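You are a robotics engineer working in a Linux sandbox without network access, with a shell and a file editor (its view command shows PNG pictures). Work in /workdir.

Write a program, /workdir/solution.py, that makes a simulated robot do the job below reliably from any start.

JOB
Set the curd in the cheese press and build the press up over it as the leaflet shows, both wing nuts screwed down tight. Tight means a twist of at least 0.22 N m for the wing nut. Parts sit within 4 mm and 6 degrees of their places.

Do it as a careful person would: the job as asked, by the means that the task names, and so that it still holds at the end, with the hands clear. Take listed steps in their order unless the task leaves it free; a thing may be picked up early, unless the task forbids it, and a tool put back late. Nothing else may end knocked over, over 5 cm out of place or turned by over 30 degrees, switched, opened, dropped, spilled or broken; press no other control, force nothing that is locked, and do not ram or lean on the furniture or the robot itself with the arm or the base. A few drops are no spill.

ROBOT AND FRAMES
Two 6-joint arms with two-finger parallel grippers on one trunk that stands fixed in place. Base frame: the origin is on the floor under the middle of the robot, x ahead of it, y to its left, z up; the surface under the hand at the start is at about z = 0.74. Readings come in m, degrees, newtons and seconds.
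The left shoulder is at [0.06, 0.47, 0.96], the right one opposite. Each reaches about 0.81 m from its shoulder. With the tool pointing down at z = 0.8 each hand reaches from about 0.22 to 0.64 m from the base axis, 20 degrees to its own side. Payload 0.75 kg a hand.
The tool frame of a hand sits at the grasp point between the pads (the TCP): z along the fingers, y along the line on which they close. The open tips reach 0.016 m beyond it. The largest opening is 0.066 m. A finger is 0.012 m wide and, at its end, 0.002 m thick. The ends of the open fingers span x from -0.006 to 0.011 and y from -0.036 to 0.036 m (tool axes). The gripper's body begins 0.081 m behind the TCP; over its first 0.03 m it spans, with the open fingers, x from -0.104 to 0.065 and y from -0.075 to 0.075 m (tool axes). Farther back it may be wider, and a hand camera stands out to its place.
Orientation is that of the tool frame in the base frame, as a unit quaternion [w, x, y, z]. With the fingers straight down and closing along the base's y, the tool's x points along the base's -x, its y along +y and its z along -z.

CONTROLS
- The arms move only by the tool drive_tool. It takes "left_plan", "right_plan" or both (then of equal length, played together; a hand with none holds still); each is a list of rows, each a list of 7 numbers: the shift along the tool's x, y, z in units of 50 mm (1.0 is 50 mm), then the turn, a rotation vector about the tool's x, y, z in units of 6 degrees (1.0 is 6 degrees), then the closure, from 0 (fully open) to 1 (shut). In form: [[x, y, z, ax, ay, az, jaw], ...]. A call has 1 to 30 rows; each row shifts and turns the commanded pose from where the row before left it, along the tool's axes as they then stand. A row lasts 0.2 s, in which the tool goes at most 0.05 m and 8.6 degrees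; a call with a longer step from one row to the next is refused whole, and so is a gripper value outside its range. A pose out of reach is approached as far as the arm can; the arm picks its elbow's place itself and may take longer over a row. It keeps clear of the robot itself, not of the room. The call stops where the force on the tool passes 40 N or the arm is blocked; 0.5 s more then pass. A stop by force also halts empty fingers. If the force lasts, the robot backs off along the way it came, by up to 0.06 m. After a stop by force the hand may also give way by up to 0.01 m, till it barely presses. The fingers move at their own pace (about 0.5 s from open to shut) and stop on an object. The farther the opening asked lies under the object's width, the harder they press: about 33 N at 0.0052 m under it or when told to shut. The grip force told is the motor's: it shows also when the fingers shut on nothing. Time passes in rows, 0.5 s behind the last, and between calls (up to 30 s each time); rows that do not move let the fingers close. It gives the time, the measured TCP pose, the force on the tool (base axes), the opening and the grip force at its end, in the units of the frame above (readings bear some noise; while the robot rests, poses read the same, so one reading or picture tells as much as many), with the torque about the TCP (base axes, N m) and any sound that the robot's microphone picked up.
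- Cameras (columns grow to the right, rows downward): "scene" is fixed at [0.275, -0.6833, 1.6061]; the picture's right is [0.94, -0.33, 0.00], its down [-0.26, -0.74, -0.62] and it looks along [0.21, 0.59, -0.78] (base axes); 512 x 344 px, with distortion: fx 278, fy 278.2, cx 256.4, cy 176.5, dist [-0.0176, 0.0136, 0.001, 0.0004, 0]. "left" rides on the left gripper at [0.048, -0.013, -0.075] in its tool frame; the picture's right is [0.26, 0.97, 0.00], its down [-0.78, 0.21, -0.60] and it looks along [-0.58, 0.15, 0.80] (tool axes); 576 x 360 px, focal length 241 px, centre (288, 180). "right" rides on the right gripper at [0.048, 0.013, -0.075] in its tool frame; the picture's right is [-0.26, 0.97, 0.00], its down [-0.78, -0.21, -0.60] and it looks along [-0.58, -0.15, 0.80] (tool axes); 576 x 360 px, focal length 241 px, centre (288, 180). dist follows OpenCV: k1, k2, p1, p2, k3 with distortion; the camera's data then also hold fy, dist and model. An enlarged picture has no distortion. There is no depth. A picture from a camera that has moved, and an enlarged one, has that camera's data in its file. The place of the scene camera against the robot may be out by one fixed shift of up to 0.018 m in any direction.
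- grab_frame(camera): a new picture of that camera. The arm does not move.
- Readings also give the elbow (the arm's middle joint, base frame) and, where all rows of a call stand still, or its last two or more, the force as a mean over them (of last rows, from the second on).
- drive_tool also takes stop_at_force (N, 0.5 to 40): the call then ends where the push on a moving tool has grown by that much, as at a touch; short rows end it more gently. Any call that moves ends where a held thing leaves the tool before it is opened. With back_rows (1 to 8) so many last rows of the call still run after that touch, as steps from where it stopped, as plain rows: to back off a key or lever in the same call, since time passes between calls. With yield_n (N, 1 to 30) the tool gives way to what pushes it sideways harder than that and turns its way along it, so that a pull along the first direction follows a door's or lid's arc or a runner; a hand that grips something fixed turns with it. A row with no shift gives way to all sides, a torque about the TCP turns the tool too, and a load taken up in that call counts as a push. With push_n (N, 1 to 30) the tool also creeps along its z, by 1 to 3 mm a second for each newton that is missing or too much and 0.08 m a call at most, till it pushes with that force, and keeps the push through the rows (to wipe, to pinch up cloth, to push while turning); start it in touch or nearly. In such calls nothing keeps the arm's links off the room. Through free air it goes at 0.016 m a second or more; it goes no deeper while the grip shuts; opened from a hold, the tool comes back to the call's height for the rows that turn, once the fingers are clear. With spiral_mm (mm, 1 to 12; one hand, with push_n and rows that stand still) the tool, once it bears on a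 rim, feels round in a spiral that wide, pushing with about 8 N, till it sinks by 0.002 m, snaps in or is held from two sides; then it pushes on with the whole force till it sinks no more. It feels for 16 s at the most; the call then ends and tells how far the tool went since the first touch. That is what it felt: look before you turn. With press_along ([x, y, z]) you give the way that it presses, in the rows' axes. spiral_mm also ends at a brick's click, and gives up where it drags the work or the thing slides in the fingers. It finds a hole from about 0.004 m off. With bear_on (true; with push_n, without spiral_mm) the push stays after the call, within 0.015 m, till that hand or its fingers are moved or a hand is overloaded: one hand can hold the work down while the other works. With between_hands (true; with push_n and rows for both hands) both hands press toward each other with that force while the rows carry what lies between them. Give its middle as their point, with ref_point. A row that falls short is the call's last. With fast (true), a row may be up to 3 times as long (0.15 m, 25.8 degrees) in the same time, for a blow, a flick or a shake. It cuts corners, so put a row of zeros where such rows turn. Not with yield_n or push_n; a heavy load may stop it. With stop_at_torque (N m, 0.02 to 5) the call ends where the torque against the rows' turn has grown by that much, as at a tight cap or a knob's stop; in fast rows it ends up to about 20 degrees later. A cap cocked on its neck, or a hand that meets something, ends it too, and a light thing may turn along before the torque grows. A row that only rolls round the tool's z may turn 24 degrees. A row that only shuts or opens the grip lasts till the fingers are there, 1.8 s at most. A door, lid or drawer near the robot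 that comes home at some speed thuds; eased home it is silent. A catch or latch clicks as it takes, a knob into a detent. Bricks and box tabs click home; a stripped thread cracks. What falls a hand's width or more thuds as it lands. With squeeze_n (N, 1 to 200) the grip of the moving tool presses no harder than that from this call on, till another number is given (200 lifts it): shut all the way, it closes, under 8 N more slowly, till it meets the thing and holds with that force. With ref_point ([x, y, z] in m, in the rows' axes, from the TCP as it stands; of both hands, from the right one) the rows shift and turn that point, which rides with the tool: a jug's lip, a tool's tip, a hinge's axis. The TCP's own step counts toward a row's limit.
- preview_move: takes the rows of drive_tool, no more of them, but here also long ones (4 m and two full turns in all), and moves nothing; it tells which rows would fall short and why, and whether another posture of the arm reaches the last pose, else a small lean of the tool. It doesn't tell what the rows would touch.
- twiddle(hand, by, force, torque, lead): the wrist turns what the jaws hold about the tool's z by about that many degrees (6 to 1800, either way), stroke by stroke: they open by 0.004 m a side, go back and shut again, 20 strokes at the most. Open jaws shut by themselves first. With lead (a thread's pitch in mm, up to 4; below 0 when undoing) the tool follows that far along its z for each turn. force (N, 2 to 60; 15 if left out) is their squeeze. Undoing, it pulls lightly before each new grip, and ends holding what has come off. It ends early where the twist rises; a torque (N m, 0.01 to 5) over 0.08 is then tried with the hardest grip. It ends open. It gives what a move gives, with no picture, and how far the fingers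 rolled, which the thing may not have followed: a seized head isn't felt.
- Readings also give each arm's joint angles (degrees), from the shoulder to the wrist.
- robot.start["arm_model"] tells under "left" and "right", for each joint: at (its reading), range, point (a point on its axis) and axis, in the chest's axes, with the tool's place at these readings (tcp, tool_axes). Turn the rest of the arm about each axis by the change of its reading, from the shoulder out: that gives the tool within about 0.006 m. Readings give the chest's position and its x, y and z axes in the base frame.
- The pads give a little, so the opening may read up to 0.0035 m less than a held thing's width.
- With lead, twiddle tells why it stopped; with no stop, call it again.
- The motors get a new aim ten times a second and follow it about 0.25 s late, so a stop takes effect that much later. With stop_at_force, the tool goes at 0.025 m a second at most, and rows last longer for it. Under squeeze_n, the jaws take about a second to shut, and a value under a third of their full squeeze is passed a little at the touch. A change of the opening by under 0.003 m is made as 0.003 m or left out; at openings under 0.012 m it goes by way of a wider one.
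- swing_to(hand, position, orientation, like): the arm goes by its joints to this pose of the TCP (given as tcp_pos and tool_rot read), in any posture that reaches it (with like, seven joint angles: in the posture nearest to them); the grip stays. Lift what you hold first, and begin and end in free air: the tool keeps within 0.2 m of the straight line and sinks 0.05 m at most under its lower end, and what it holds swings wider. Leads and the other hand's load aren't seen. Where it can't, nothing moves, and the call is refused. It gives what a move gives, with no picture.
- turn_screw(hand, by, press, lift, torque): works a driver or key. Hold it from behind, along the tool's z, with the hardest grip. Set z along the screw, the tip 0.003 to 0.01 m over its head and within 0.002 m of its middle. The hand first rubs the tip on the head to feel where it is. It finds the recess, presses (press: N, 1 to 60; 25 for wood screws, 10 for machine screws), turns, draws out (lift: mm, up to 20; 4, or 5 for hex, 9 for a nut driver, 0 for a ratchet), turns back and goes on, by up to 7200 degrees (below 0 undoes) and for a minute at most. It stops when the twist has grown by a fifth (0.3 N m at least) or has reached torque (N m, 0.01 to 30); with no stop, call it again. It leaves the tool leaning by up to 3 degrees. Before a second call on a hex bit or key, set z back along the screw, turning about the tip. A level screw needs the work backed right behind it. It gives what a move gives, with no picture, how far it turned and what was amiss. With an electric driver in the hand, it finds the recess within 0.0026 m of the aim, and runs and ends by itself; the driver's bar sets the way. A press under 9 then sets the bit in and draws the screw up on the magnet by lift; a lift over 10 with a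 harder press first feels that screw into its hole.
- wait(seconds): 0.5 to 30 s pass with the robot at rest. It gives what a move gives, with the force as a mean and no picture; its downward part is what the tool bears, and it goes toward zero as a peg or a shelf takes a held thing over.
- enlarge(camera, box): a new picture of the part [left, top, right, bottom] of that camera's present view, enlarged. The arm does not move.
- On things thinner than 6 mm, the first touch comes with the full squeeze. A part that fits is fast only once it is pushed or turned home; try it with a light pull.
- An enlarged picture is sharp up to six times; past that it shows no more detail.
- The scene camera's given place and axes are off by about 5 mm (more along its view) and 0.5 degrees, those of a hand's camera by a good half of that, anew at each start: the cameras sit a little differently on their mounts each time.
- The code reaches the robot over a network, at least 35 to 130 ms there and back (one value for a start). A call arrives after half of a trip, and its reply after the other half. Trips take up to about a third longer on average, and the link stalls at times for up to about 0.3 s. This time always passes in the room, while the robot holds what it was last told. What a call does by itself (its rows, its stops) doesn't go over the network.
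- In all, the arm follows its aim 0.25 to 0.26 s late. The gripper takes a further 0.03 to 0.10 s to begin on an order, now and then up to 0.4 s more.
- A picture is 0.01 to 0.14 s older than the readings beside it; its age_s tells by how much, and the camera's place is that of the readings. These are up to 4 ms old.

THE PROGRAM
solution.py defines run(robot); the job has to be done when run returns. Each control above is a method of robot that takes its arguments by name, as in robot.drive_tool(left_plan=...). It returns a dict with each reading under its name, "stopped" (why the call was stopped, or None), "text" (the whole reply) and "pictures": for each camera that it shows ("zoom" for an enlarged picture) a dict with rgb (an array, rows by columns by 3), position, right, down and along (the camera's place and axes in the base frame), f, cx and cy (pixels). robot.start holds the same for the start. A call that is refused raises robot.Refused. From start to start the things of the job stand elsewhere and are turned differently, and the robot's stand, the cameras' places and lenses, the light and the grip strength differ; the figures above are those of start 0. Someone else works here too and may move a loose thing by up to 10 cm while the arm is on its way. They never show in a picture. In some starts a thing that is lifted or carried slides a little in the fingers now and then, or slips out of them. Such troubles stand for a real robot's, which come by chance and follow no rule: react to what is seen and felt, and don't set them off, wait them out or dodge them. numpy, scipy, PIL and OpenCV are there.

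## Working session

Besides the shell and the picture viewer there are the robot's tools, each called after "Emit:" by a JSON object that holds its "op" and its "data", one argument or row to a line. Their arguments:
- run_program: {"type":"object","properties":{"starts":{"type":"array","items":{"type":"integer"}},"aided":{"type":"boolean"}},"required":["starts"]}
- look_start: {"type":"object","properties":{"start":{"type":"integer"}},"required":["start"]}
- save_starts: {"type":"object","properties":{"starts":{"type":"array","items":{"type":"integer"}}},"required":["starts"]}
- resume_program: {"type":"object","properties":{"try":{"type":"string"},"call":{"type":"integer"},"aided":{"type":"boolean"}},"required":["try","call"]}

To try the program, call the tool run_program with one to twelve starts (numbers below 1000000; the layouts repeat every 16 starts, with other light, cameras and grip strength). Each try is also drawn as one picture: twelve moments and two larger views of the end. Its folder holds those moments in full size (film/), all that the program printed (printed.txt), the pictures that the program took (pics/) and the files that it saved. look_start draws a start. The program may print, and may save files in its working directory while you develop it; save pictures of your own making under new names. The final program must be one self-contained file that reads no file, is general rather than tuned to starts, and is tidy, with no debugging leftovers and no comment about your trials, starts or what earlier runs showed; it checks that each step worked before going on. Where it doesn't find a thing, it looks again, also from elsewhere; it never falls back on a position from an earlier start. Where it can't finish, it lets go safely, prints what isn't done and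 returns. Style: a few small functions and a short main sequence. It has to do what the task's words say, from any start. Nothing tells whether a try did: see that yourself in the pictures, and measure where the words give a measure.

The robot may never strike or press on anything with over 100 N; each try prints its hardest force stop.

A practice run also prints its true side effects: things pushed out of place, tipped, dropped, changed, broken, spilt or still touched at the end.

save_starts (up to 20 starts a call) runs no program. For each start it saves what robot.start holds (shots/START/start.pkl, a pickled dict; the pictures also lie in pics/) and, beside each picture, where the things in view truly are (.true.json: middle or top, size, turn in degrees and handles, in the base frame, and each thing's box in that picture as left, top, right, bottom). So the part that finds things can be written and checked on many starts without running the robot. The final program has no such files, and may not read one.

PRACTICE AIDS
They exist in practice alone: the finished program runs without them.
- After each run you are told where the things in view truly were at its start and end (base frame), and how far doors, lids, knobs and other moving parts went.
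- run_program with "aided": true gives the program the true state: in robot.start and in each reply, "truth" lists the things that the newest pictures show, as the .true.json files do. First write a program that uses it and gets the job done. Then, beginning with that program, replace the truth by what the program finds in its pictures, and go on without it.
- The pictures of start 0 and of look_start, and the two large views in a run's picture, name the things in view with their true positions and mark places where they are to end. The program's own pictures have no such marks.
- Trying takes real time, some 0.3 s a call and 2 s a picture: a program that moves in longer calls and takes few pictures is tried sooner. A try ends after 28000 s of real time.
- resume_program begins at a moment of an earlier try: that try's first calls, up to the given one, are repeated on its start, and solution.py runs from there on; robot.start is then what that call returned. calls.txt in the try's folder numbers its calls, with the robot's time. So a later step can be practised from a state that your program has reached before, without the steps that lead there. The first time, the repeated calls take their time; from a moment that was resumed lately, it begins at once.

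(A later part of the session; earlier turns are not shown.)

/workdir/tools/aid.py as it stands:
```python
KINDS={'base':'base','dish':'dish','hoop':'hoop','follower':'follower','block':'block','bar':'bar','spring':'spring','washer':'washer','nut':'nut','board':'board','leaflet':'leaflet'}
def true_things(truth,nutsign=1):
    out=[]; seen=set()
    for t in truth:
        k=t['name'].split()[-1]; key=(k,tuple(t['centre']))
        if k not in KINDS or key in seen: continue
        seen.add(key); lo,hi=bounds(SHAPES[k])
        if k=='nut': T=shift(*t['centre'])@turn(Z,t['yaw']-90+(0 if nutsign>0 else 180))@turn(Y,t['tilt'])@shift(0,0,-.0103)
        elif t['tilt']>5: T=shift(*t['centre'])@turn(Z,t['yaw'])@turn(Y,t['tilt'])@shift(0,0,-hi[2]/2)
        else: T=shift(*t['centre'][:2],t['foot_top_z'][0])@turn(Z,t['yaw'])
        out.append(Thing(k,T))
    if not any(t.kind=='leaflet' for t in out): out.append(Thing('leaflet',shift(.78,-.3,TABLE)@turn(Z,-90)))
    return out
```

```bash
cd /workdir; cat src/i_fit.py; cat src/h_move.py
```

```text
# ---------------------------------------------------------------- building the press

# A part's place on the base (mm): along the rods' line, the height of its foot, how much higher that may be,
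# and the height at which it meets its guide. The rods thicken at the ledge, where parts may catch.
Step = collections.namedtuple("Step", "kind x foot slack entry guide")
STEPS = [Step("dish", 0, 26, 3, 35, "base"), Step("hoop", 0, 30, 2.5, 35, "dish"), Step("follower", 0, 78, 4, 105, "hoop"),
         Step("block", 0, 92, 4, 110, "follower"), Step("bar", 0, 137, 8, ROD_TOP, "base"),
         *(Step("spring", x, 155, 8, ROD_TOP, "base") for x in (ROD_X, -ROD_X)), Step("bar", 0, 195, 6, ROD_TOP, "base"),
         *(Step("washer", x, 213, 6, ROD_TOP, "base") for x in (ROD_X, -ROD_X)),
         *(Step("nut", x, 223, 4, ROD_TOP, "base") for x in (ROD_X, -ROD_X))]
HOVER, PECK, LEDGE = 20, 7, 206
LEEWAY = np.array([1.5 * MM, 1.5 * MM, 0, 0, 0, 0.8])


def at_height(bench, step, height):
    """The part's pose on its way to its place, with its foot at the height (mm). It uses its play to keep to the middle."""
    guide = bench.all(step.guide)[0].pose
    spot = apply(guide, step.x * MM * X) + np.clip(place_of(bench.base.pose - guide), -0.6 * MM, 0.6 * MM)
    return shift(*spot[:2], TABLE + height * MM) @ turn(Z, heading(bench.base.pose))


def safely_in(step):
    """The height (mm) from which a part finds its place by itself."""
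    return max(step.foot, LEDGE - PECK if step.foot < LEDGE < step.entry else step.entry - 10)


def foot_height(thing):
    """How high (mm) the highest point of an upright part's foot is."""
    low, high = bounds(thing.solids)
    middle = (low + high) / 2
    return (apply(thing.pose, middle)[2] - middle[2] + length(thing.pose[2, :2] * high[:2]) - TABLE) / MM


def peepholes(bench, arm, points):
    """Two choices of tool poses, near the present one, from which the camera looks down on the points past the load."""
    (thing, held), across = arm.load, (0, -0.02, 0.02, -0.04, 0.04, -0.07, 0.07)
    poses = np.array([shift(*by) @ arm.pose for by in itertools.product(across, across, (0, 0.02, 0.045))])
    angles, sights = angles_for(arm.shoulder, poses), unit((poses @ camera_mount(arm.side))[:, :3, 3] - points.mean(0))
    costs = 0.2 * strain(angles) + np.where(room(arm, angles, bench.things) > 0.01, 0, np.inf)
    costs += 6 * length(poses[:, :3, 3] - place_of(arm.pose)) - sights[:, 2]
    for index, pose in enumerate(poses):
        camera = pose @ camera_mount(arm.side)
        eye, local = place_of(camera), apply(inverse(camera), points)
        seen = (abs(FOCAL * local[:, :2]) < 0.45 * FRAME * local[:, 2:]).all(1)
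        seen &= ~hidden(thing.solids, pose @ held, points, eye, 3 * MM) & ~hidden(fingers(arm.opening), pose, points, eye, 3 * MM)
        costs[index] -= 3 * seen.mean()
    apart = 2 * np.exp(-(length(sights - sights[costs.argmin()]) / 0.45) ** 2)
    return [poses[np.argsort(choice)[:min(np.isfinite(costs).sum(), 3)]] for choice in (costs + apart, costs)]


def find_mouth(bench, arm, step):
    """Brings the load over its guide and looks at that; a nut's guide is the rod's end together with the washer on it.
    Gives the part's pose where it is to meet the guide."""
    thing, guide, views = arm.load[0], bench.all(step.guide)[0], []
    ignored = [thing, guide]
    if step.kind == "nut":
        guide, ignored = Thing("rod's end", at_height(bench, step, 0)), ignored + bench.all("washer")
    mouth = carry(bench, arm, at_height(bench, step, step.entry), (step.entry - safely_in(step)) * MM, HOVER * MM)
    points = apply(guide.pose, outer_points(guide.kind))
    points = points[gaps(points[:, None], 0, [Thing(thing.kind, mouth)]) < 0.022]
    points = points[gaps(points[:, None], 0, without(bench.things, *ignored)) > 0]
    for tools in peepholes(bench, arm, points):
        go(bench, arm, tools)
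        views.append(look(bench, arm, np.r_[points + 8 * MM, points - 8 * MM]))
        views[-1].screens = [copy.copy(thing), *without(views[-1].screens, *ignored)]
    score, pose = locate(guide, [guide.pose], views, spread_of(2.5, 1, 0.01, 0.01 if step.x else 0.3))
    if score < 0.2:
        raise Trouble(f"the {guide.kind} is not where it was")
    mouth = pose @ inverse(guide.pose) @ mouth
    go(bench, arm, [shift(0, 0, HOVER * MM) @ mouth @ inverse(arm.load[1])])
    if look_at_load(bench, arm, 1) < 0.25:
        raise Trouble(f"the {thing.kind} is not to be seen in the hand")
    return mouth


def holding_at(arm, pose):
    """The tool's pose that has the load at the pose; at the end of the arm's reach, with the load leaning a little."""
    axis = unit(np.cross(place_of(pose) - arm.shoulder, Z))
    tools = np.array([nudged(pose, np.r_[0, 0, 0, lean * axis]) @ inverse(arm.load[1]) for lean in range(12)])
    return tools[np.minimum(angles_for(arm.shoulder, tools)[:, 2], 15).argmax()]


def toward_rod(mouth, before, after):
    """The mouth, corrected by how a part has tipped on it: the rod stands under the side that has risen."""
    risen = np.cross(Z, step_between(before, after)[3:])
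    beyond = place_of(after - mouth) @ unit(risen) + 1.5 * MM
    return shift(*unit(risen) * np.clip(beyond, 0, 1.5 * MM) * (length(risen) > 2.5)) @ mouth


def seat(bench, arm, step, mouth):
    """Works the load down its guide as far as the hand has room. Where it binds, it is pushed harder.
    Where it catches, it is lifted and tried a little off the middle of the play that it has shown."""
    def tool_at(level):
        return holding_at(arm, nudged(shift(0, 0, (level - step.entry) * MM) @ mouth, wanted + lead))

    def middle():
        return (np.min(offs[-8:], 0) + np.max(offs[-8:], 0)) / 2 if offs else 0

    thing, lead, offs, bias = arm.load[0], np.zeros(6), [], (place_of(mouth)[2] - TABLE) / MM - step.entry
    others, height = without(bench.things, thing), min(foot_height(thing), step.entry)
    inside = height < step.entry
    for peck in range(30):
        wanted, push = middle() + CHANCE.normal(0, (0.7 if offs else min(0.1 * peck, 0.8 if step.kind == "bar" else 1.3)) * LEEWAY), PECK
        if inside:
            arm.glide([tool_at(height + 4)], 0.003, learn=0)
        else:
            arm.settle(tool_at(step.entry + 4))
        while push <= 4 * PECK:
            before = min(height, step.entry)
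            tool = tool_at(max(before - PECK * (step.entry > LEDGE > before + 5), step.foot + 4) - push)
            if before < safely_in(step) + 3 and np.isinf(tool_costs(arm, tool[None], present_grip(arm).opening, EXACTLY, 0, others)):
                return
            stuck, unswung = not arm.glide([tool], 0.003, learn=0), thing.pose
            look_at_load(bench, arm, 0.5)
            height, off = foot_height(thing) - bias, step_between(mouth, thing.pose) * (LEEWAY > 0)
            if height < step.foot + step.slack + 0.1 * peck:
                return
            inside = height < step.entry - (14 if step.kind == "spring" else 3.5)
            if inside and step.kind == "spring" and length(off[:2]) > 8 * MM:
                raise Trouble("the spring went down beside its rod")
            lead = np.clip(lead - 0.4 * (off - wanted), -LEEWAY, LEEWAY)
            if stuck or not inside or -4 < height - LEDGE < 2.5:
                push = np.inf if stuck or height > before - 1.2 else push
            elif height > before - 2.5:
                push += PECK
            if inside:
                offs.append(off)
                wanted = middle()
            elif step.kind == "washer":
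                mouth = toward_rod(mouth, unswung, thing.pose)
    if not inside:
        raise Trouble(f"the {thing.kind} did not go in")


def sight_on_press(bench, thing, guesses):
    """Measures the press anew, and a part on it."""
    views, before = views_of(bench, thing, bench.base), bench.base.pose
    score, pose = locate(bench.base, [before], views[::2], spread_of(3, 1, 0.01, 1.5))
    if score < 0.25:
        raise Trouble("the base is not where it was")
    score, seen = locate(thing, pose @ inverse(before) @ guesses, views[1::2], spread_of(1.5, 2, 2, 6))
    bench.move_press(pose)
    if score < max(0.9 * LEAST_MATCH[thing.kind], 0.3):
        raise lost(thing, "is not to be seen on the press")
    thing.pose = on_table(pose) @ inverse(pose) @ seen


def on_guide(bench, step, thing, height, leeway):
    """Whether a part is upright on the step's guide, with its foot below the height and within the leeway of its line (mm)."""
    off = length((place_of(thing.pose) - apply(bench.base.pose, step.x * MM * X))[:2])
    return off < leeway * MM and tilt(thing.pose) < 12 and step.foot - 6 < foot_height(thing) < height


def sits(bench, step, thing):
    return on_guide(bench, step, thing, step.foot + step.slack + 0.5, 4)


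def upright(thing, height):
    """The part's pose if it stood upright where it is, with its foot at the height (mm)."""
    return shift(*place_of(thing.pose)[:2], TABLE + height * MM) @ turn(Z, heading(thing.pose))


def check_seat(bench, thing, step):
    """Makes sure that a part that has been let go sits in its place."""
    heights = np.r_[np.arange(step.foot, foot_height(thing) + 5, 8), foot_height(thing)]
    over = at_height(bench, step, 0) @ turn(Z, heading(thing.pose) - heading(bench.base.pose))
    thing.pose, thing.lost = shift(0, 0, step.foot * MM) @ over, False
    sight_on_press(bench, thing, np.array([shift(0, 0, height * MM) @ over for height in heights]))
    if not sits(bench, step, thing):
        raise Trouble(f"the {thing.kind} does not sit in its place")
    thing.pose, thing.fitted = upright(thing, step.foot), True


def plan_step(bench, step):
    """The part to take for a step, the arm and the grip for it, and where to put it first; None if into its place."""
    goal, across = at_height(bench, step, safely_in(step)), at_height(bench, step._replace(x=-step.x), safely_in(step))
    loose = [thing for thing in bench.all(step.kind) if not thing.fitted]
    for thing in sorted(loose, key=lambda thing: length(place_of(thing.pose - goal)) - 0.9 * length(place_of(thing.pose - across))):
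        move = next_move(bench.arms, thing, goal, (step.entry - safely_in(step) + HOVER) * MM, bench.things, bench.tries[step])
        if move:
            bench.tries[step] += 1
            return thing, *move
    if step.kind in SIDE_GRIPS and tilt(thing.pose) > 45:
        tip_over(bench, thing)
    elif step.kind == "bar":
        drag_bar(bench, thing)
    raise lost(thing, "lies where no hand can take it to its place")


def put_on(bench, arm, step, mouth, skew=np.zeros(3)):
    """Puts the load on its guide, which the arm finds off by the skew, and sees that it sits. It may also get there by slipping.
    What stands under the bars has play, and is drawn to the base's middle."""
    thing = arm.load[0]
    try:
        seat(bench, arm, step, mouth)
        if step.kind in ("follower", "block"):
            arm.settle(shift(*(place_of(bench.base.pose - thing.pose) + skew)[:2]) @ arm.pose)
        release(bench, arm, max(step.entry + HOVER - foot_height(thing), HOVER) * MM)
    except Trouble:
        if arm.load:
            raise
        let_go(arm, arm.opening + 0.012, (step.entry + HOVER - foot_height(thing)) * MM)
    check_seat(bench, thing, step)


def fit_part(bench, step):
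    """Takes a part to its place on the press, by way of the table if the grip has to change."""
    for thing in bench.all(step.kind):
        if not thing.fitted and sits(bench, step, thing):
            return check_seat(bench, thing, step)
    for _ in range(5):
        thing, arm, grip, stopover = plan_step(bench, step)
        begun = on_guide(bench, step, thing, step.entry - 8, 4 if step.x else 6)
        take(bench, arm, thing, grip)
        if begun and stopover is None:
            right_side_up(arm)
            return put_on(bench, arm, step, upright(thing, step.entry))
        lift(bench, arm)
        if stopover is None:
            mouth = find_mouth(bench, arm, step)
            return put_on(bench, arm, step, mouth, place_of(mouth - at_height(bench, step, 0)))
        set_down(bench, arm, stopover)
        if not examine(bench, thing):
            raise lost(thing)
    raise Trouble(f"the {step.kind} does not come to lie so that it can be taken to its place")


# ---------------------------------------------------------------- moving and looking

class Bench:
    """The arms and all that is known to stand on the table."""

    def __init__(self, robot):
        self.robot, self.arms, self.things, self.base = robot, [Arm(robot, side) for side in SHOULDERS], [], None
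        self.tries = collections.Counter()

    def other(self, arm):
        return self.arms[1 - self.arms.index(arm)]

    def around(self, arm):
        return self.things + self.other(arm).body()

    def all(self, kind):
        return [thing for thing in self.things if thing.kind == kind]

    def keep_above(self, height):
        """Has the arms travel above whatever may stand unseen, up to this height over the table."""
        for arm in self.arms:
            arm.floor = TABLE + height

    def move_press(self, pose):
        """Notes a new pose of the base, and so of all that is fitted to it."""
        motion = on_table(pose) @ inverse(self.base.pose)
        for thing in self.things:
            if thing.fitted:
                thing.pose = motion @ thing.pose


def on_table(pose):
    return shift(*place_of(pose)[:2], TABLE) @ turn(Z, heading(pose))


def travel(bench, arm, poses):
    """Takes the tool to the first of the poses that has a clear way, the slower the narrower that is. Gives that pose."""
    for pose, margin in itertools.product(poses, (0.03, 0.017, 0.009)):
        way = route(arm, angles_for(arm.shoulder, pose), bench.around(arm), margin)
        if way is not None:
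            if not arm.drive(np.repeat(way, 2, axis=0), 1.2 * margin):
                raise Trouble(f"the {arm.side} arm was stopped on its way")
            return pose
    raise Trouble(f"the {arm.side} arm found no clear way")


def raise_hand(arm, rise):
    arm.drive(angles_for(arm.shoulder, np.array([shift(0, 0, part) @ arm.pose for part in np.linspace(0, rise, 6)[1:]])), 0.02)


def park(bench, arm):
    if length(place_of(arm.rest - arm.pose)) > 0.03:
        travel(bench, arm, [arm.rest])


def go(bench, arm, poses):
    """Travels when the other arm has made room."""
    park(bench, bench.other(arm))
    return travel(bench, arm, poses)


def vantages(arm, points, things, distances, slopes, count):
    """Tool poses, unlike each other, from which the camera sees most of the points past the things.
    It looks down on them from within the given distances and slopes (degrees)."""
    tries = 4000
    slope, compass = np.radians(CHANCE.uniform((slopes[0], 0), (slopes[1], 360), (tries, 2))).T
    along = -np.c_[np.cos(slope) * np.cos(compass), np.cos(slope) * np.sin(compass), np.sin(slope)]
    right, away = unit(np.cross(along, CHANCE.normal(size=(tries, 3)))), CHANCE.uniform(*distances, tries)
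    cameras = np.tile(np.eye(4), (tries, 1, 1))
    cameras[:, :3] = np.stack([right, np.cross(along, right), along, points.mean(0) - along * away[:, None]], -1)
    tools = cameras @ inverse(camera_mount(arm.side) @ turn(X, 14))
    angles = angles_for(arm.shoulder, tools)
    costs, chosen = strain(angles) + 2 * away + np.maximum(abs(angles[:, 0]) - 50, 0) / 15, []
    fit = np.flatnonzero(np.isfinite(costs))
    if len(fit):
        covered = screened(things, np.tile(points, (len(fit), 1)), np.repeat(cameras[fit, :3, 3], len(points), 0), MM)
        costs[fit] += np.where(room(arm, angles[fit], things) > 0.04, 6 * covered.reshape(len(fit), -1).mean(1), np.inf)
    while len(chosen) < count and np.isfinite(costs.min()):
        chosen.append(costs.argmin())
        costs += np.exp(-length((angles - angles[chosen[-1]]) / 120) ** 2) + 4 * np.exp(-2 * length(along - along[chosen[-1]]) ** 2)
    return tools[chosen]


def nearest_arm(bench, point):
    return min(bench.arms, key=lambda arm: length(arm.shoulder - point))


def look(bench, arm, points):
    """An enlarged view of the points."""
    view = arm.view(points)
    view.screens += [STAND, *bench.around(arm)]
    return view


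def visit(bench, arm, tools):
    """Takes an empty hand to a vantage, and its fingers out of the camera's way."""
    go(bench, arm, tools)
    if arm.opening < 0.05:
        arm.grip(0.066)


def views_of(bench, *things, margin=0.02):
    """Close views of each of the things from two sides. The first of them is seen best."""
    first, views = things[0], []
    arm, near = nearest_arm(bench, place_of(first.pose)), 0.16 + 0.5 * length(np.subtract(*bounds(first.solids)))
    tools = vantages(arm, points_on(first), without(bench.around(arm), first), (near, near + 0.25), (35, 85), 6)
    for side in (1, 0):
        visit(bench, arm, tools[side::2])
        views += [look(bench, arm, corners_of(thing, margin)) for thing in things[::-1]]
    return views


# ---------------------------------------------------------------- taking and setting down

def tools_for(bench, arm, thing, pose, backs, rise, grip):
    """The easiest tool poses that have a part in the grip at the pose."""
    around = bench.things if pose is thing.pose else without(bench.things, thing)
    (costs,), (tools,) = holding_costs(arm, thing.kind, pose, backs, rise, around, [grip])
    return tools[np.argsort(costs)[:min(np.isfinite(costs).sum(), 5)]]


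def present_grip(arm):
    return Grip(inverse(arm.load[1]), arm.opening, arm.opening + 0.011, 0)


def right_side_up(arm):
    """Takes a spring that is held upside down to be the right way up."""
    thing, held = arm.load
    if thing.pose[2, 2] < -0.9:
        thing.pose, arm.load = thing.pose @ SPRING_FLIP, (thing, held @ SPRING_FLIP)


def carry(bench, arm, pose, depth, rise):
    """Brings the load to rise above a pose or a look-alike of it, in which it can go on down by the depth. Gives that pose."""
    tools = tools_for(bench, arm, arm.load[0], shift(0, 0, -depth) @ pose, NEARLY, depth + rise, present_grip(arm))
    tool = go(bench, arm, shift(0, 0, depth + rise) @ tools)
    right_side_up(arm)
    pose = shift(0, 0, -rise) @ tool @ arm.load[1]
    look_at_load(bench, arm, 1.5, (0, -10, 10))
    return pose


def short_of(thing, tool, back):
    """The tool's pose so far before the one at a part: back along the fingers, but straight above a curved wall."""
    return shift(0, 0, back) @ tool if thing.kind in ("dish", "hoop") else tool @ shift(0, 0, -back)


def come_near(bench, arm, thing, tools):
    """Brings the hand just short of one of the tool poses at a part, looking at the part on the way. Gives the corrected pose."""
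    tool = short_of(thing, go(bench, arm, short_of(thing, tools, BACK)), -BACK)
    for back in (0.02, 0.012):
        spread = spread_of(3, 0.7 if thing.kind == "spring" else 2.5, 0.5, 4)
        score, pose = locate(thing, [thing.pose], [look(bench, arm, corners_of(thing, 0.012))], spread)
        if score < 0.8 * LEAST_MATCH[thing.kind]:
            raise lost(thing)
        if thing.kind not in ("bar", "nut"):
            pose = pose @ turn(Z, -step_between(np.eye(4), inverse(thing.pose) @ pose)[5])
        tool, thing.pose = pose @ inverse(thing.pose) @ tool, pose
        arm.settle(short_of(thing, tool, back), 1.5 * MM)
    return tool


def take(bench, arm, thing, grip):
    """Grips a part."""
    arm.grip(grip.opening)
    tool = come_near(bench, arm, thing, tools_for(bench, arm, thing, thing.pose, APPROACH, lift_for(thing, bench.things), grip))
    if not arm.glide([short_of(thing, tool, -MM)], 0.003, learn=0) and length(place_of(tool - arm.pose)) > 6 * MM:
        raise lost(thing, "cannot be reached")
    off = step_between(np.eye(4), inverse(tool) @ arm.pose) * [1, 0, 1, 0, 1, 0]
    arm.grip(0, squeeze_n=200)
    if not max(grip.width - 5 * MM, 0.8 * MM) < arm.opening < grip.width + 2 * MM:
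        let_go(arm, grip.opening, LIFT)
        raise lost(thing, "was missed by the fingers")
    arm.load = thing, inverse(grip.pose @ nudged(np.eye(4), off))
    thing.pose = arm.pose @ arm.load[1]


def lift(bench, arm):
    """Lifts the load clear of what it lay on."""
    thing, goal = arm.load[0], shift(0, 0, lift_for(arm.load[0], bench.things) + 0.005) @ arm.pose
    if not any(arm.glide([goal]) and place_of(goal - arm.pose)[2] < 0.012 for _ in range(3)):
        let_go(arm, present_grip(arm).opening, LIFT)
        raise lost(thing, "does not come free")


def let_go(arm, opening, rise):
    arm.load = None
    arm.grip(opening)
    raise_hand(arm, rise)


def release(bench, arm, rise):
    """Lets go of a part. The fingers open as wide as there is room for, so that it sinks freely."""
    others, openings = without(bench.things, arm.load[0]), np.minimum(arm.opening + np.array([0.03, 0.02]), 0.066)
    roomy = np.isfinite(tool_costs(arm, np.array([arm.pose] * 2), openings + 6 * MM, EXACTLY, rise, others))
    let_go(arm, max([*openings[roomy], present_grip(arm).opening]), rise)


def set_down(bench, arm, pose):
    """Puts the load on the table."""
    thing, pose = arm.load[0], carry(bench, arm, pose, 0, LIFT)
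    arm.settle(shift(0, 0, 6 * MM) @ pose @ inverse(arm.load[1]), 1.5 * MM)
    arm.glide([pose @ inverse(arm.load[1])], 0.003, learn=0)
    release(bench, arm, LIFT)
    thing.pose = pose


def look_at_load(bench, arm, slip, swings=(0,)):
    """Measures how the part has shifted (by about slip, in mm), swung or slid down between the fingers. Gives its match."""
    thing, axes, pads = arm.load[0], arm.pose[:3, :3], arm.pose @ shift(0.0037, 0, 0.012)
    shifts, spins = axes * [slip, 0.4, slip] * MM, axes * [1, 5, 1]
    spread = np.block([[shifts, np.cross(np.radians(spins.T), place_of(thing.pose - pads)).T], [0 * spins, spins]])
    guesses = [shift(0, 0, -sunk * slip * MM) @ pads @ turn(Y, swing) @ inverse(pads) @ thing.pose
               for sunk in (0, 2.5, 5) for swing in swings]
    score, pose = locate(thing, guesses, [look(bench, arm, corners_of(thing, 0.01))], spread)
    if score > 0.25:
        thing.pose, arm.load = pose, (thing, inverse(arm.pose) @ pose)
    return score
```

```bash
cd /workdir/tools; cat t7.py; (time OMP_NUM_THREADS=1 python3 t7.py 0 1 2 3 4 5 6 7 > /tmp/t7a.txt 2>&1) 2>&1 | grep real & (time OMP_NUM_THREADS=1 python3 t7.py 8 9 10 11 12 13 14 15 > /tmp/t7b.txt 2>&1) 2>&1 | grep real; wait; cat /tmp/t7a.txt /tmp/t7b.txt | cut -c1-260 | grep -i -E "nut|start|none|^[0-9]" | head -80
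```

```text
# offline planner check: python3 tools/t7.py N...
from fake import *
load(); exec(open('/workdir/tools/aid.py').read())
class V:
    def __init__(s): s.screens=[]; s.camera=np.eye(4)
    def of(s,t): return s
def examine(bench,thing): views_of(bench,thing); return True
Arm.view=lambda s,p=None:V(); locate=lambda thing,guesses,*a,**k:(1,guesses[0])
_take=take; _seat=seat; _find=find_mouth
def take(bench,arm,t,grip):
    global line
    line+='%s%d'%(arm.side[0].upper(),round(180-tilt(grip.pose))); og=arm.grip
    def gr(o,**k): robot.width=grip.width-.001 if o==0 else None; og(o,**k)
    arm.grip=gr
    try: _take(bench,arm,t,grip)
    finally: del arm.grip
    line+='(e%d) '%arm.angles[2]
def find_mouth(bench,arm,step):
    global line
    m=_find(bench,arm,step); line+='[e%d] '%arm.angles[2]; return m
def check_seat(bench,thing,step):
    views_of(bench,thing,bench.base); thing.pose=at_height(bench,step,step.foot); thing.fitted=True
play=lambda a:np.zeros(6)
def setup(n,move=None):
    global robot
    robot=Fake(n,globals()); bench=Bench(robot); bench.keep_above(TALLEST); withdraw(bench); bench.keep_above(0)
    bench.things=true_things(truth(n)); bench.base=bench.all('base')[0]; bench.base.fitted=True; bench.base.pose=on_table(bench.base.pose)
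    return bench
if __name__=='__main__':
  for n in map(int,sys.argv[1:]):
    t0=time.time(); line=f'{n}: '; bench=setup(n)
    line+='far %.3f '%farther_rod(bench.base.pose)
    for step in STEPS:
        c=[t for t in bench.things if t.kind==step.kind and not t.fitted]
        if not c: continue
        line+=step.kind+':'; robot.width=None
        try:
            fit_part(bench,step); p=bench.base.pose; bring_within_reach(bench)
            if p is not bench.base.pose: line+='PULL(%.3f %.3f %.0f) '%(*place_of(bench.base.pose)[:2],heading(bench.base.pose))
        except ZeroDivisionError: pass
        except Trouble as e:
            line+='X(%s) '%str(e)[-22:]; c[0].fitted=True; c[0].pose=at_height(bench,step,step.foot)
            for t in c: t.lost=False
            for arm in bench.arms: arm.load=None; arm.__dict__.pop('grip',None)
            withdraw(bench)
    for x in(ROD_X,-ROD_X):
        r=spanner_arm(bench.arms,apply(bench.base.pose,np.array([x,0,223])*MM)); line+='span:%s '%(r and (r[0].side[0],r[1]),)
    print(line,robot.calls,robot.rows,round(time.time()-t0),flush=True)
real	5m38.884s
real	5m40.835s
0: far 0.554 dish:L0(e111) [e43] hoop:L30(e43) [e56] follower:L20(e75) [e39] block:R10(e64) [e46] bar:R20(e113) [e40] spring:R0(e41) [e42] spring:R40(e54) [e43] bar:R14(e136) R20(e63) [e40] washer:R0(e78) [e47] washer:R40(e73) [e47] nut:R70(e105) [e56] nut:R74
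1: far 0.550 dish:L10(e93) [e41] hoop:L20(e31) [e41] follower:L20(e100) [e34] block:L20(e131) [e31] bar:R10(e128) [e46] spring:R20(e41) [e42] spring:R30(e36) [e49] bar:X(n take it to its place) washer:R0(e96) [e61] washer:R20(e91) [e36] nut:R80(e115) [e74] nut
2: far 0.552 dish:L0(e108) [e42] hoop:L10(e82) [e36] follower:L20(e103) [e42] block:L20(e108) [e40] bar:R40(e103) [e51] spring:L40(e46) [e49] spring:R20(e48) [e41] bar:R40(e90) [e41] washer:R40(e80) [e33] washer:R10(e104) [e37] nut:R80(e55) [e41] nut:R90(e124)
3: far 0.521 dish:L0(e108) [e57] hoop:L0(e45) [e59] follower:L0(e78) [e39] block:L0(e126) [e36] bar:R30(e88) [e45] spring:R20(e50) [e44] spring:L0(e80) [e47] bar:R30(e133) [e45] washer:R0(e80) [e33] washer:R40(e87) [e27] nut:R80(e51) [e54] nut:R90(e48) [e39] s
4: far 0.517 dish:L0(e101) [e70] hoop:L30(e30) [e64] follower:L10(e44) [e64] block:L0(e120) [e48] bar:R30(e85) [e47] spring:R10(e84) [e41] spring:L50(e39) [e61] bar:R30(e105) [e47] washer:R0(e45) [e36] washer:R40(e53) [e29] nut:R80(e90) [e58] nut:R94(e28) R80(
5: far 0.537 dish:L0(e108) [e42] hoop:L0(e50) [e46] follower:L10(e90) [e42] block:L10(e132) [e40] bar:R30(e130) [e45] spring:R10(e69) [e38] spring:L0(e68) [e35] bar:R30(e97) [e37] washer:R10(e94) [e44] washer:R40(e60) [e27] nut:R80(e81) [e57] nut:R80(e58) [e48
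6: far 0.530 dish:L0(e105) [e44] hoop:L10(e73) [e43] follower:L20(e88) [e48] block:L20(e126) [e46] bar:R20(e97) [e40] spring:R10(e94) [e41] bar:R20(e111) [e35] washer:R0(e84) [e38] washer:R40(e88) [e44] nut:R80(e85) [e63] nut:R90(e52) [e42] span:('r', 0) span:
7: far 0.587 dish:L0(e109) [e44] hoop:L40(e38) [e74] follower:L10(e108) [e41] block:L10(e133) [e39] bar:L20(e36) [e44] spring:R30(e55) [e49] spring:R40(e51) L10(e70) [e47] bar:R40(e121) [e35] washer:R20(e81) [e40] washer:R0(e51) L0(e57) [e35] nut:R80(e63) [e38
8: far 0.563 dish:L0(e103) [e52] hoop:L40(e31) [e69] follower:L20(e46) [e63] block:L10(e121) [e48] bar:R40(e110) [e40] spring:R20(e48) [e42] spring:L0(e90) [e39] bar:R40(e80) [e40] washer:R20(e89) [e50] washer:R50(e71) [e29] nut:R80(e89) [e54] nut:R90(e41) L80
9: far 0.560 dish:L10(e98) [e42] hoop:L20(e59) [e42] follower:L20(e108) [e32] block:L30(e47) [e35] bar:R0(e131) [e50] spring:R10(e98) [e63] spring:R20(e51) [e41] bar:R10(e138) R0(e127) [e50] washer:R0(e102) [e76] washer:R20(e103) [e49] nut:R90(e122) [e88] nut:
10: far 0.509 dish:L0(e106) [e59] hoop:L40(e34) [e78] follower:L0(e116) [e33] block:L10(e55) [e50] bar:R20(e100) [e49] spring:R0(e49) [e53] spring:R40(e66) [e39] bar:R20(e130) [e49] washer:R0(e86) [e57] washer:R40(e65) [e45] nut:R80(e62) [e80] nut:R110(e36) R8
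11: far 0.507 dish:L10(e83) [e40] hoop:L20(e53) [e42] follower:L30(e100) [e39] block:L30(e60) [e37] bar:R0(e119) [e55] spring:R0(e50) [e35] bar:R0(e136) [e55] washer:R0(e87) [e41] washer:R0(e90) [e61] nut:R80(e64) [e53] nut:R80(e71) [e100] span:('r', 0) span:(
12: far 0.722 dish:L20(e96) [e46] hoop:L20(e54) [e36] follower:L30(e78) [e39] PULL(0.363 0.160 -16) block:L0(e71) [e80] bar:R0(e72) L10(e57) [e76] spring:R20(e74) L10(e48) [e39] bar:R0(e123) L0(e41) [e67] washer:R50(e88) [e27] washer:R50(e64) [e45] nut:R80(e98
13: far 0.509 dish:L0(e108) [e43] hoop:L20(e43) [e61] follower:L10(e48) [e38] block:L10(e129) [e36] bar:R20(e91) [e47] spring:L20(e45) [e41] spring:R10(e63) [e41] bar:R20(e114) [e47] washer:R30(e73) [e38] washer:R0(e70) [e53] nut:L70(e24) [e56] span:('l', 0) s
14: far 0.676 dish:L0(e121) [e51] hoop:L20(e85) [e40] PULL(0.461 0.036 -18) follower:L10(e79) [e37] PULL(0.363 0.168 -44) block:L0(e137) [e82] bar:R0(e102) L0(e49) [e68] spring:L10(e71) [e45] spring:L10(e81) [e82] bar:R20(e108) L0(e57) [e68] washer:R40(e86) [e
15: far 0.563 dish:L0(e102) [e42] hoop:L40(e34) [e60] follower:L20(e56) [e36] block:L20(e94) [e34] bar:R40(e71) [e44] spring:R40(e32) [e77] spring:L20(e57) [e41] bar:R40(e87) [e44] washer:R10(e77) [e37] washer:R50(e63) [e38] nut:R80(e93) [e54] nut:R80(e83) [e3
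```

```bash
cat /tmp/t7a.txt /tmp/t7b.txt | sed -E 's/^([0-9]+): .*washer:[^ ]* (\[e[0-9]+\] )?(nut:.*)/\1 \3/' | cut -c1-220; grep -o "X([^)]*)" /tmp/t7a.txt /tmp/t7b.txt; cd /workdir; cat src/k_pull.py; cat tools/t37.py
```

```text
0 nut:R70(e105) [e56] nut:R74(e44) R80(e100) [e57] span:('r', 0) span:('l', 4)  299 2549 46
1 nut:R80(e115) [e74] nut:R80(e108) [e46] span:('r', 0) span:('l', 4)  271 2275 39
2 nut:R80(e55) [e41] nut:R90(e124) R80(e66) [e58] span:('l', 0) span:('r', 4)  284 2400 40
3 nut:R80(e51) [e54] nut:R90(e48) [e39] span:('r', 0) span:('l', 0)  269 2370 42
4 nut:R80(e90) [e58] nut:R94(e28) R80(e76) [e34] span:('r', 0) span:('l', 0)  283 2260 53
5 nut:R80(e81) [e57] nut:R80(e58) [e48] span:('r', 0) span:('l', 0)  270 2349 44
6 nut:R80(e85) [e63] nut:R90(e52) [e42] span:('r', 0) span:('l', 0)  239 2132 35
7: far 0.587 dish:L0(e109) [e44] hoop:L40(e38) [e74] follower:L10(e108) [e41] block:L10(e133) [e39] bar:L20(e36) [e44] spring:R30(e55) [e49] spring:R40(e51) L10(e70) [e47] bar:R40(e121) [e35] washer:R20(e81) [e40] washer
8 nut:R80(e89) [e54] nut:R90(e41) L80(e48) [e64] span:('r', 8) span:('l', 0)  290 2419 48
9 nut:R90(e122) [e88] nut:R80(e109) [e39] span:('r', 0) span:('l', 8)  282 2268 42
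10 nut:R80(e62) [e80] nut:R110(e36) R80(e77) [e49] span:('r', 0) span:('l', 0)  279 2231 34
11 nut:R80(e64) [e53] nut:R80(e71) [e100] span:('r', 0) span:('r', 0)  240 2013 27
12 nut:R80(e98) [e42] nut:L100(e61) [e112] span:('l', 0) span:('l', 0)  334 2784 47
13 nut:L70(e24) [e56] span:('l', 0) span:('r', 0)  253 2175 31
14: far 0.676 dish:L0(e121) [e51] hoop:L20(e85) [e40] PULL(0.461 0.036 -18) follower:L10(e79) [e37] PULL(0.363 0.168 -44) block:L0(e137) [e82] bar:R0(e102) L0(e49) [e68] spring:L10(e71) [e45] spring:L10(e81) [e82] bar:R2
15 nut:R80(e93) [e54] nut:R80(e83) [e37] span:('r', 4) span:('l', 8)  270 2390 33
/tmp/t7a.txt:X(n take it to its place)


# ---------------------------------------------------------------- pulling things within reach

# Pulled by a rod or a hole at one end, a thing follows like a trailer whose axle lies so far behind that.
TRAILS, EASY_REACH, MOST_REACH, LONGEST_PULL = {"base": 0.267, "bar": 0.15}, 0.545, 0.59, 0.1


def farther_rod(base):
    """How far the remoter rod stands from the shoulder that is nearest to it."""
    rods = apply(base, np.outer((ROD_X, -ROD_X), MM * X))
    return max(min(length((rod - shoulder)[:2]) for shoulder in SHOULDERS.values()) for rod in rods)


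def trailed(thing, end, way):
    """The thing's poses while one end (1 or -1) is pulled along the way."""
    poses = [thing.pose]
    for _ in range(12):
        rod, axle = apply(poses[-1], np.outer((ROD_X * MM, ROD_X * MM - TRAILS[thing.kind]), end * X))
        along = unit(rod + way / 12 - axle)
        poses.append(shift(*rod + way / 12 - ROD_X * MM * along) @ turn(Z, math.degrees(math.atan2(*end * along[1::-1]))))
    return poses


def rod_grip(bench, end, poses):
    """The arm and the tool's pose with which the rod is most easily pulled as the base goes through the poses; or None.
    A finger has to push the rod, as friction hardly holds it."""
    rods, choices = [apply(pose, np.array([end * ROD_X, 0, 62]) * MM) for pose in poses], []
    for arm in bench.arms:
        tools = np.array([turn(Z, bearing(arm, rods[0]) + swing) @ turn(Y, 180 - lean) @ shift(-3.7 * MM, 0, -5 * MM)
                          for swing in range(-75, 76, 15) for lean in (35, 45, 55, 65)])
        pushing = abs(tools[:, :3, 1] @ unit(rods[-1] - rods[0]))
        costs = np.where(pushing > 0.8, 6 * (1 - pushing), np.inf)
        for rod, pose in zip(rods, poses):
            motion = pose @ inverse(poses[0])
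            things = [Thing(thing.kind, motion @ thing.pose) if thing.fitted else thing for thing in bench.things]
            costs += tool_costs(arm, shift(*rod) @ tools, 0.036, APPROACH, 0, things)
        choices += [(-cost, arm, shift(*rods[0]) @ tool) for cost, tool in zip(costs, tools) if np.isfinite(cost)]
    return best(choices)[0][1:] if choices else None


def plan_pull(bench):
    """The first leg of the best clear pull that leaves both rods within easy reach: the rod's end, its way, the arm and its pose."""
    def awkward(base):
        return abs(base[1, 3]) + 10 * max(farther_rod(base) - EASY_REACH + 0.02, 0)

    loose, pulls = [thing for thing in bench.things if not thing.fitted], []
    plate = outer_points("base")[outer_points("base")[:, 2] < 0.03]
    for end, compass, far in itertools.product((1, -1), range(0, 360, 10), np.arange(0.03, 0.3, 0.015)):
        way = apply(turn(Z, compass), far * X)
        poses = trailed(bench.base, end, way)
        gain = awkward(bench.base.pose) - awkward(poses[-1]) - 0.3 * far
        if farther_rod(poses[-1]) < EASY_REACH and gain > 0.04 and apply(poses[-1], plate)[:, 0].min() > 0.21:
            pulls.append((gain, end, way, poses))
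    for _, end, way, poses in best(pulls, len(pulls)):
        gap = gaps(np.array([apply(pose, plate) for pose in poses]), 0, loose)
        way = way / math.ceil(length(way) / LONGEST_PULL)
        grip = gap.min() > min(gap[0] - 2 * MM, 0.015) and rod_grip(bench, end, trailed(bench.base, end, way)[::6])
        if grip:
            return end, way, *grip
    return None


def pull_press(bench, end, way, arm, tool):
    """Pulls a rod along the way, making up for what the arm gives, and measures where the press has got to."""
    arm.grip(0.036)
    go(bench, arm, [tool @ shift(0, 0, -BACK)])
    arm.settle(tool @ shift(0, 0, -0.02), 2 * MM)
    arm.glide([tool], 0.006, learn=0)
    arm.grip(0, squeeze_n=200)
    if any(arm.opening > 3 * MM and arm.glide([shift(*way) @ tool], 0.006, learn=0) for _ in range(8)):
        arm.glide([shift(*2 * way - place_of(arm.pose - tool)) @ tool], 0.006, learn=0)
    arm.glide([arm.pose], learn=0)
    bench.move_press(trailed(bench.base, end, place_of(arm.pose - tool) * [1, 1, 0])[-1])
    arm.grip(0.05)
    arm.glide([arm.pose @ shift(0, 0, -BACK)])
    if not examine(bench, bench.base):
        raise Trouble("the base is not where it was")


def bring_within_reach(bench):
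    """If a rod is too far off for screwing, pulls the press nearer as soon as there is room for that."""
    if farther_rod(bench.base.pose) > MOST_REACH:
        for pull in itertools.islice(iter(lambda: plan_pull(bench), None), 8):
            pull_press(bench, *pull)


def plan_drag(bench, bar):
    """The best clear drag after which a bar can be gripped: the arm, its pose with a fingertip's corner in a hole, and the way."""
    others, drags = without(bench.things, bar), []
    hooks = np.array([turn(Z, spin) @ turn(Y, 180 + lean) @ shift(-corner * MM, 0, -16 * MM)
                      for spin in range(0, 360, 15) for lean, corner in ((35, -1.3), (-40, 8.7))])
    for end, compass, far in itertools.product((1, -1), range(0, 360, 20), (0.06, 0.1, 0.14)):
        way, tools = apply(turn(Z, compass), far * X), shift(*apply(bar.pose, np.array([end * ROD_X, 0, 18]) * MM)) @ hooks
        poses = trailed(bar, end, way)
        gap = gaps(np.array([apply(pose, outer_points("bar")) for pose in poses]), 0, others)
        if gap.min() > min(gap[0], 0.01) - 2 * MM and poses[-1][0, 3] > 0.25:
            there = costs_at(bench.arms, "bar", poses[-1], APPROACH, LIFT, others).min() + 5 * far
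            for arm in bench.arms:
                costs = there + sum(tool_costs(arm, shift(*part * way) @ tools, 0, APPROACH, 0, others) for part in (0, 0.5, 1))
                drags += [(-cost, arm, tool, way) for cost, tool in zip(costs, tools) if np.isfinite(cost)]
    return [drag[1:] for drag in best(drags)]


def drag_bar(bench, bar):
    """Hooks a bar that no hand can grip by one of its holes, bears on it lightly and drags it to a freer place."""
    for arm, tool, way in plan_drag(bench, bar):
        arm.grip(0)
        tool = come_near(bench, arm, bar, tool[None])
        arm.glide([shift(0, 0, 3 * MM) @ tool], 0.003, learn=0)
        unloaded = arm.force[2]
        for depth in np.arange(2, 16, 1.5) * MM:
            if not arm.glide([shift(0, 0, -depth) @ tool], 0.003, learn=0) or arm.force[2] > unloaded + 6:
                break
        arm.glide([shift(*way - depth * Z) @ tool], 0.003, learn=0)
        raise_hand(arm, BACK)


def tip_over(bench, thing):
    """Takes a flat part that has fallen on its narrow side and sets it down leaning, so that it falls flat."""
    grips = SIDE_GRIPS[thing.kind]
    costs = costs_at(bench.arms, thing.kind, thing.pose, APPROACH, lift_for(thing, bench.things), bench.things, grips)
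    if np.isfinite(costs.min()):
        arm = bench.arms[costs.argmin() // len(grips)]
        take(bench, arm, thing, grips[costs.argmin() % len(grips)])
        lift(bench, arm)
        put_aside(bench, arm)
from t7 import *
import t7
EXTRA={"nut":[*leaning((0,0,7),4,16.6,60,frame=turn(Z,90)),*(g for y in(-16,16) for tip in(0,35,70) for g in leaning((0,y,14),5,3,0,frame=turn(X,-np.sign(y)*tip)@turn(Z,90)))],
 "spring":[g for z in(8,20,32) for g in leaning((0,0,z),5,18,90)],
 "washer":[*leaning((9,0,1.5),4,3,80,frame=turn(Y,90)@turn(Z,90))]}
rng=np.random.default_rng(1)
for n in map(int,sys.argv[1:]):
    t7.line=''; b=setup(n); out=f'{n}: '
    for kind,upto in(('spring',5),('washer',8),('nut',10)):
        for s in STEPS[:upto]:
            if sum(t.fitted for t in b.things)-1<=STEPS.index(s):
                t=[t for t in b.all(s.kind) if not t.fitted]; t=t[0] if t else Thing(s.kind,np.eye(4))
                if t not in b.things: b.things.append(t)
                t.pose=at_height(b,s,s.foot); t.fitted=True
        res=[]
        while len(res)<14:
            st={'nut':[(0,0),(90,17),(90,-17),(122,0),(90,0)],'spring':[(90,0)],'washer':[(0,0)]}[kind]; st=st[rng.integers(len(st))]
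            P=b.base.pose@shift(*rng.uniform((-.125,-.08),(.125,.08)),.025)@resting(kind,int(rng.uniform(0,360)),*st)
            if gaps(apply(P,skin_points(kind))+1.5*MM*Z,0,b.things)<0.2*MM: continue
            t=Thing(kind,P); things=b.things+[t]
            ok=lambda grips,rise,backs=APPROACH:np.isfinite(costs_at(b.arms,kind,P,backs,rise,things,grips).min())
            L=lift_for(t,things)
            res.append([ok(GRIPS[kind],L),ok(GRIPS[kind],LIFT),ok(GRIPS[kind]+EXTRA[kind],L),ok(GRIPS[kind]+EXTRA[kind],LIFT),ok(GRIPS[kind]+EXTRA[kind],.012,(.003,.025))])
        out+='%s %s  '%(kind,np.sum(res,0))
    print(out,flush=True)
```

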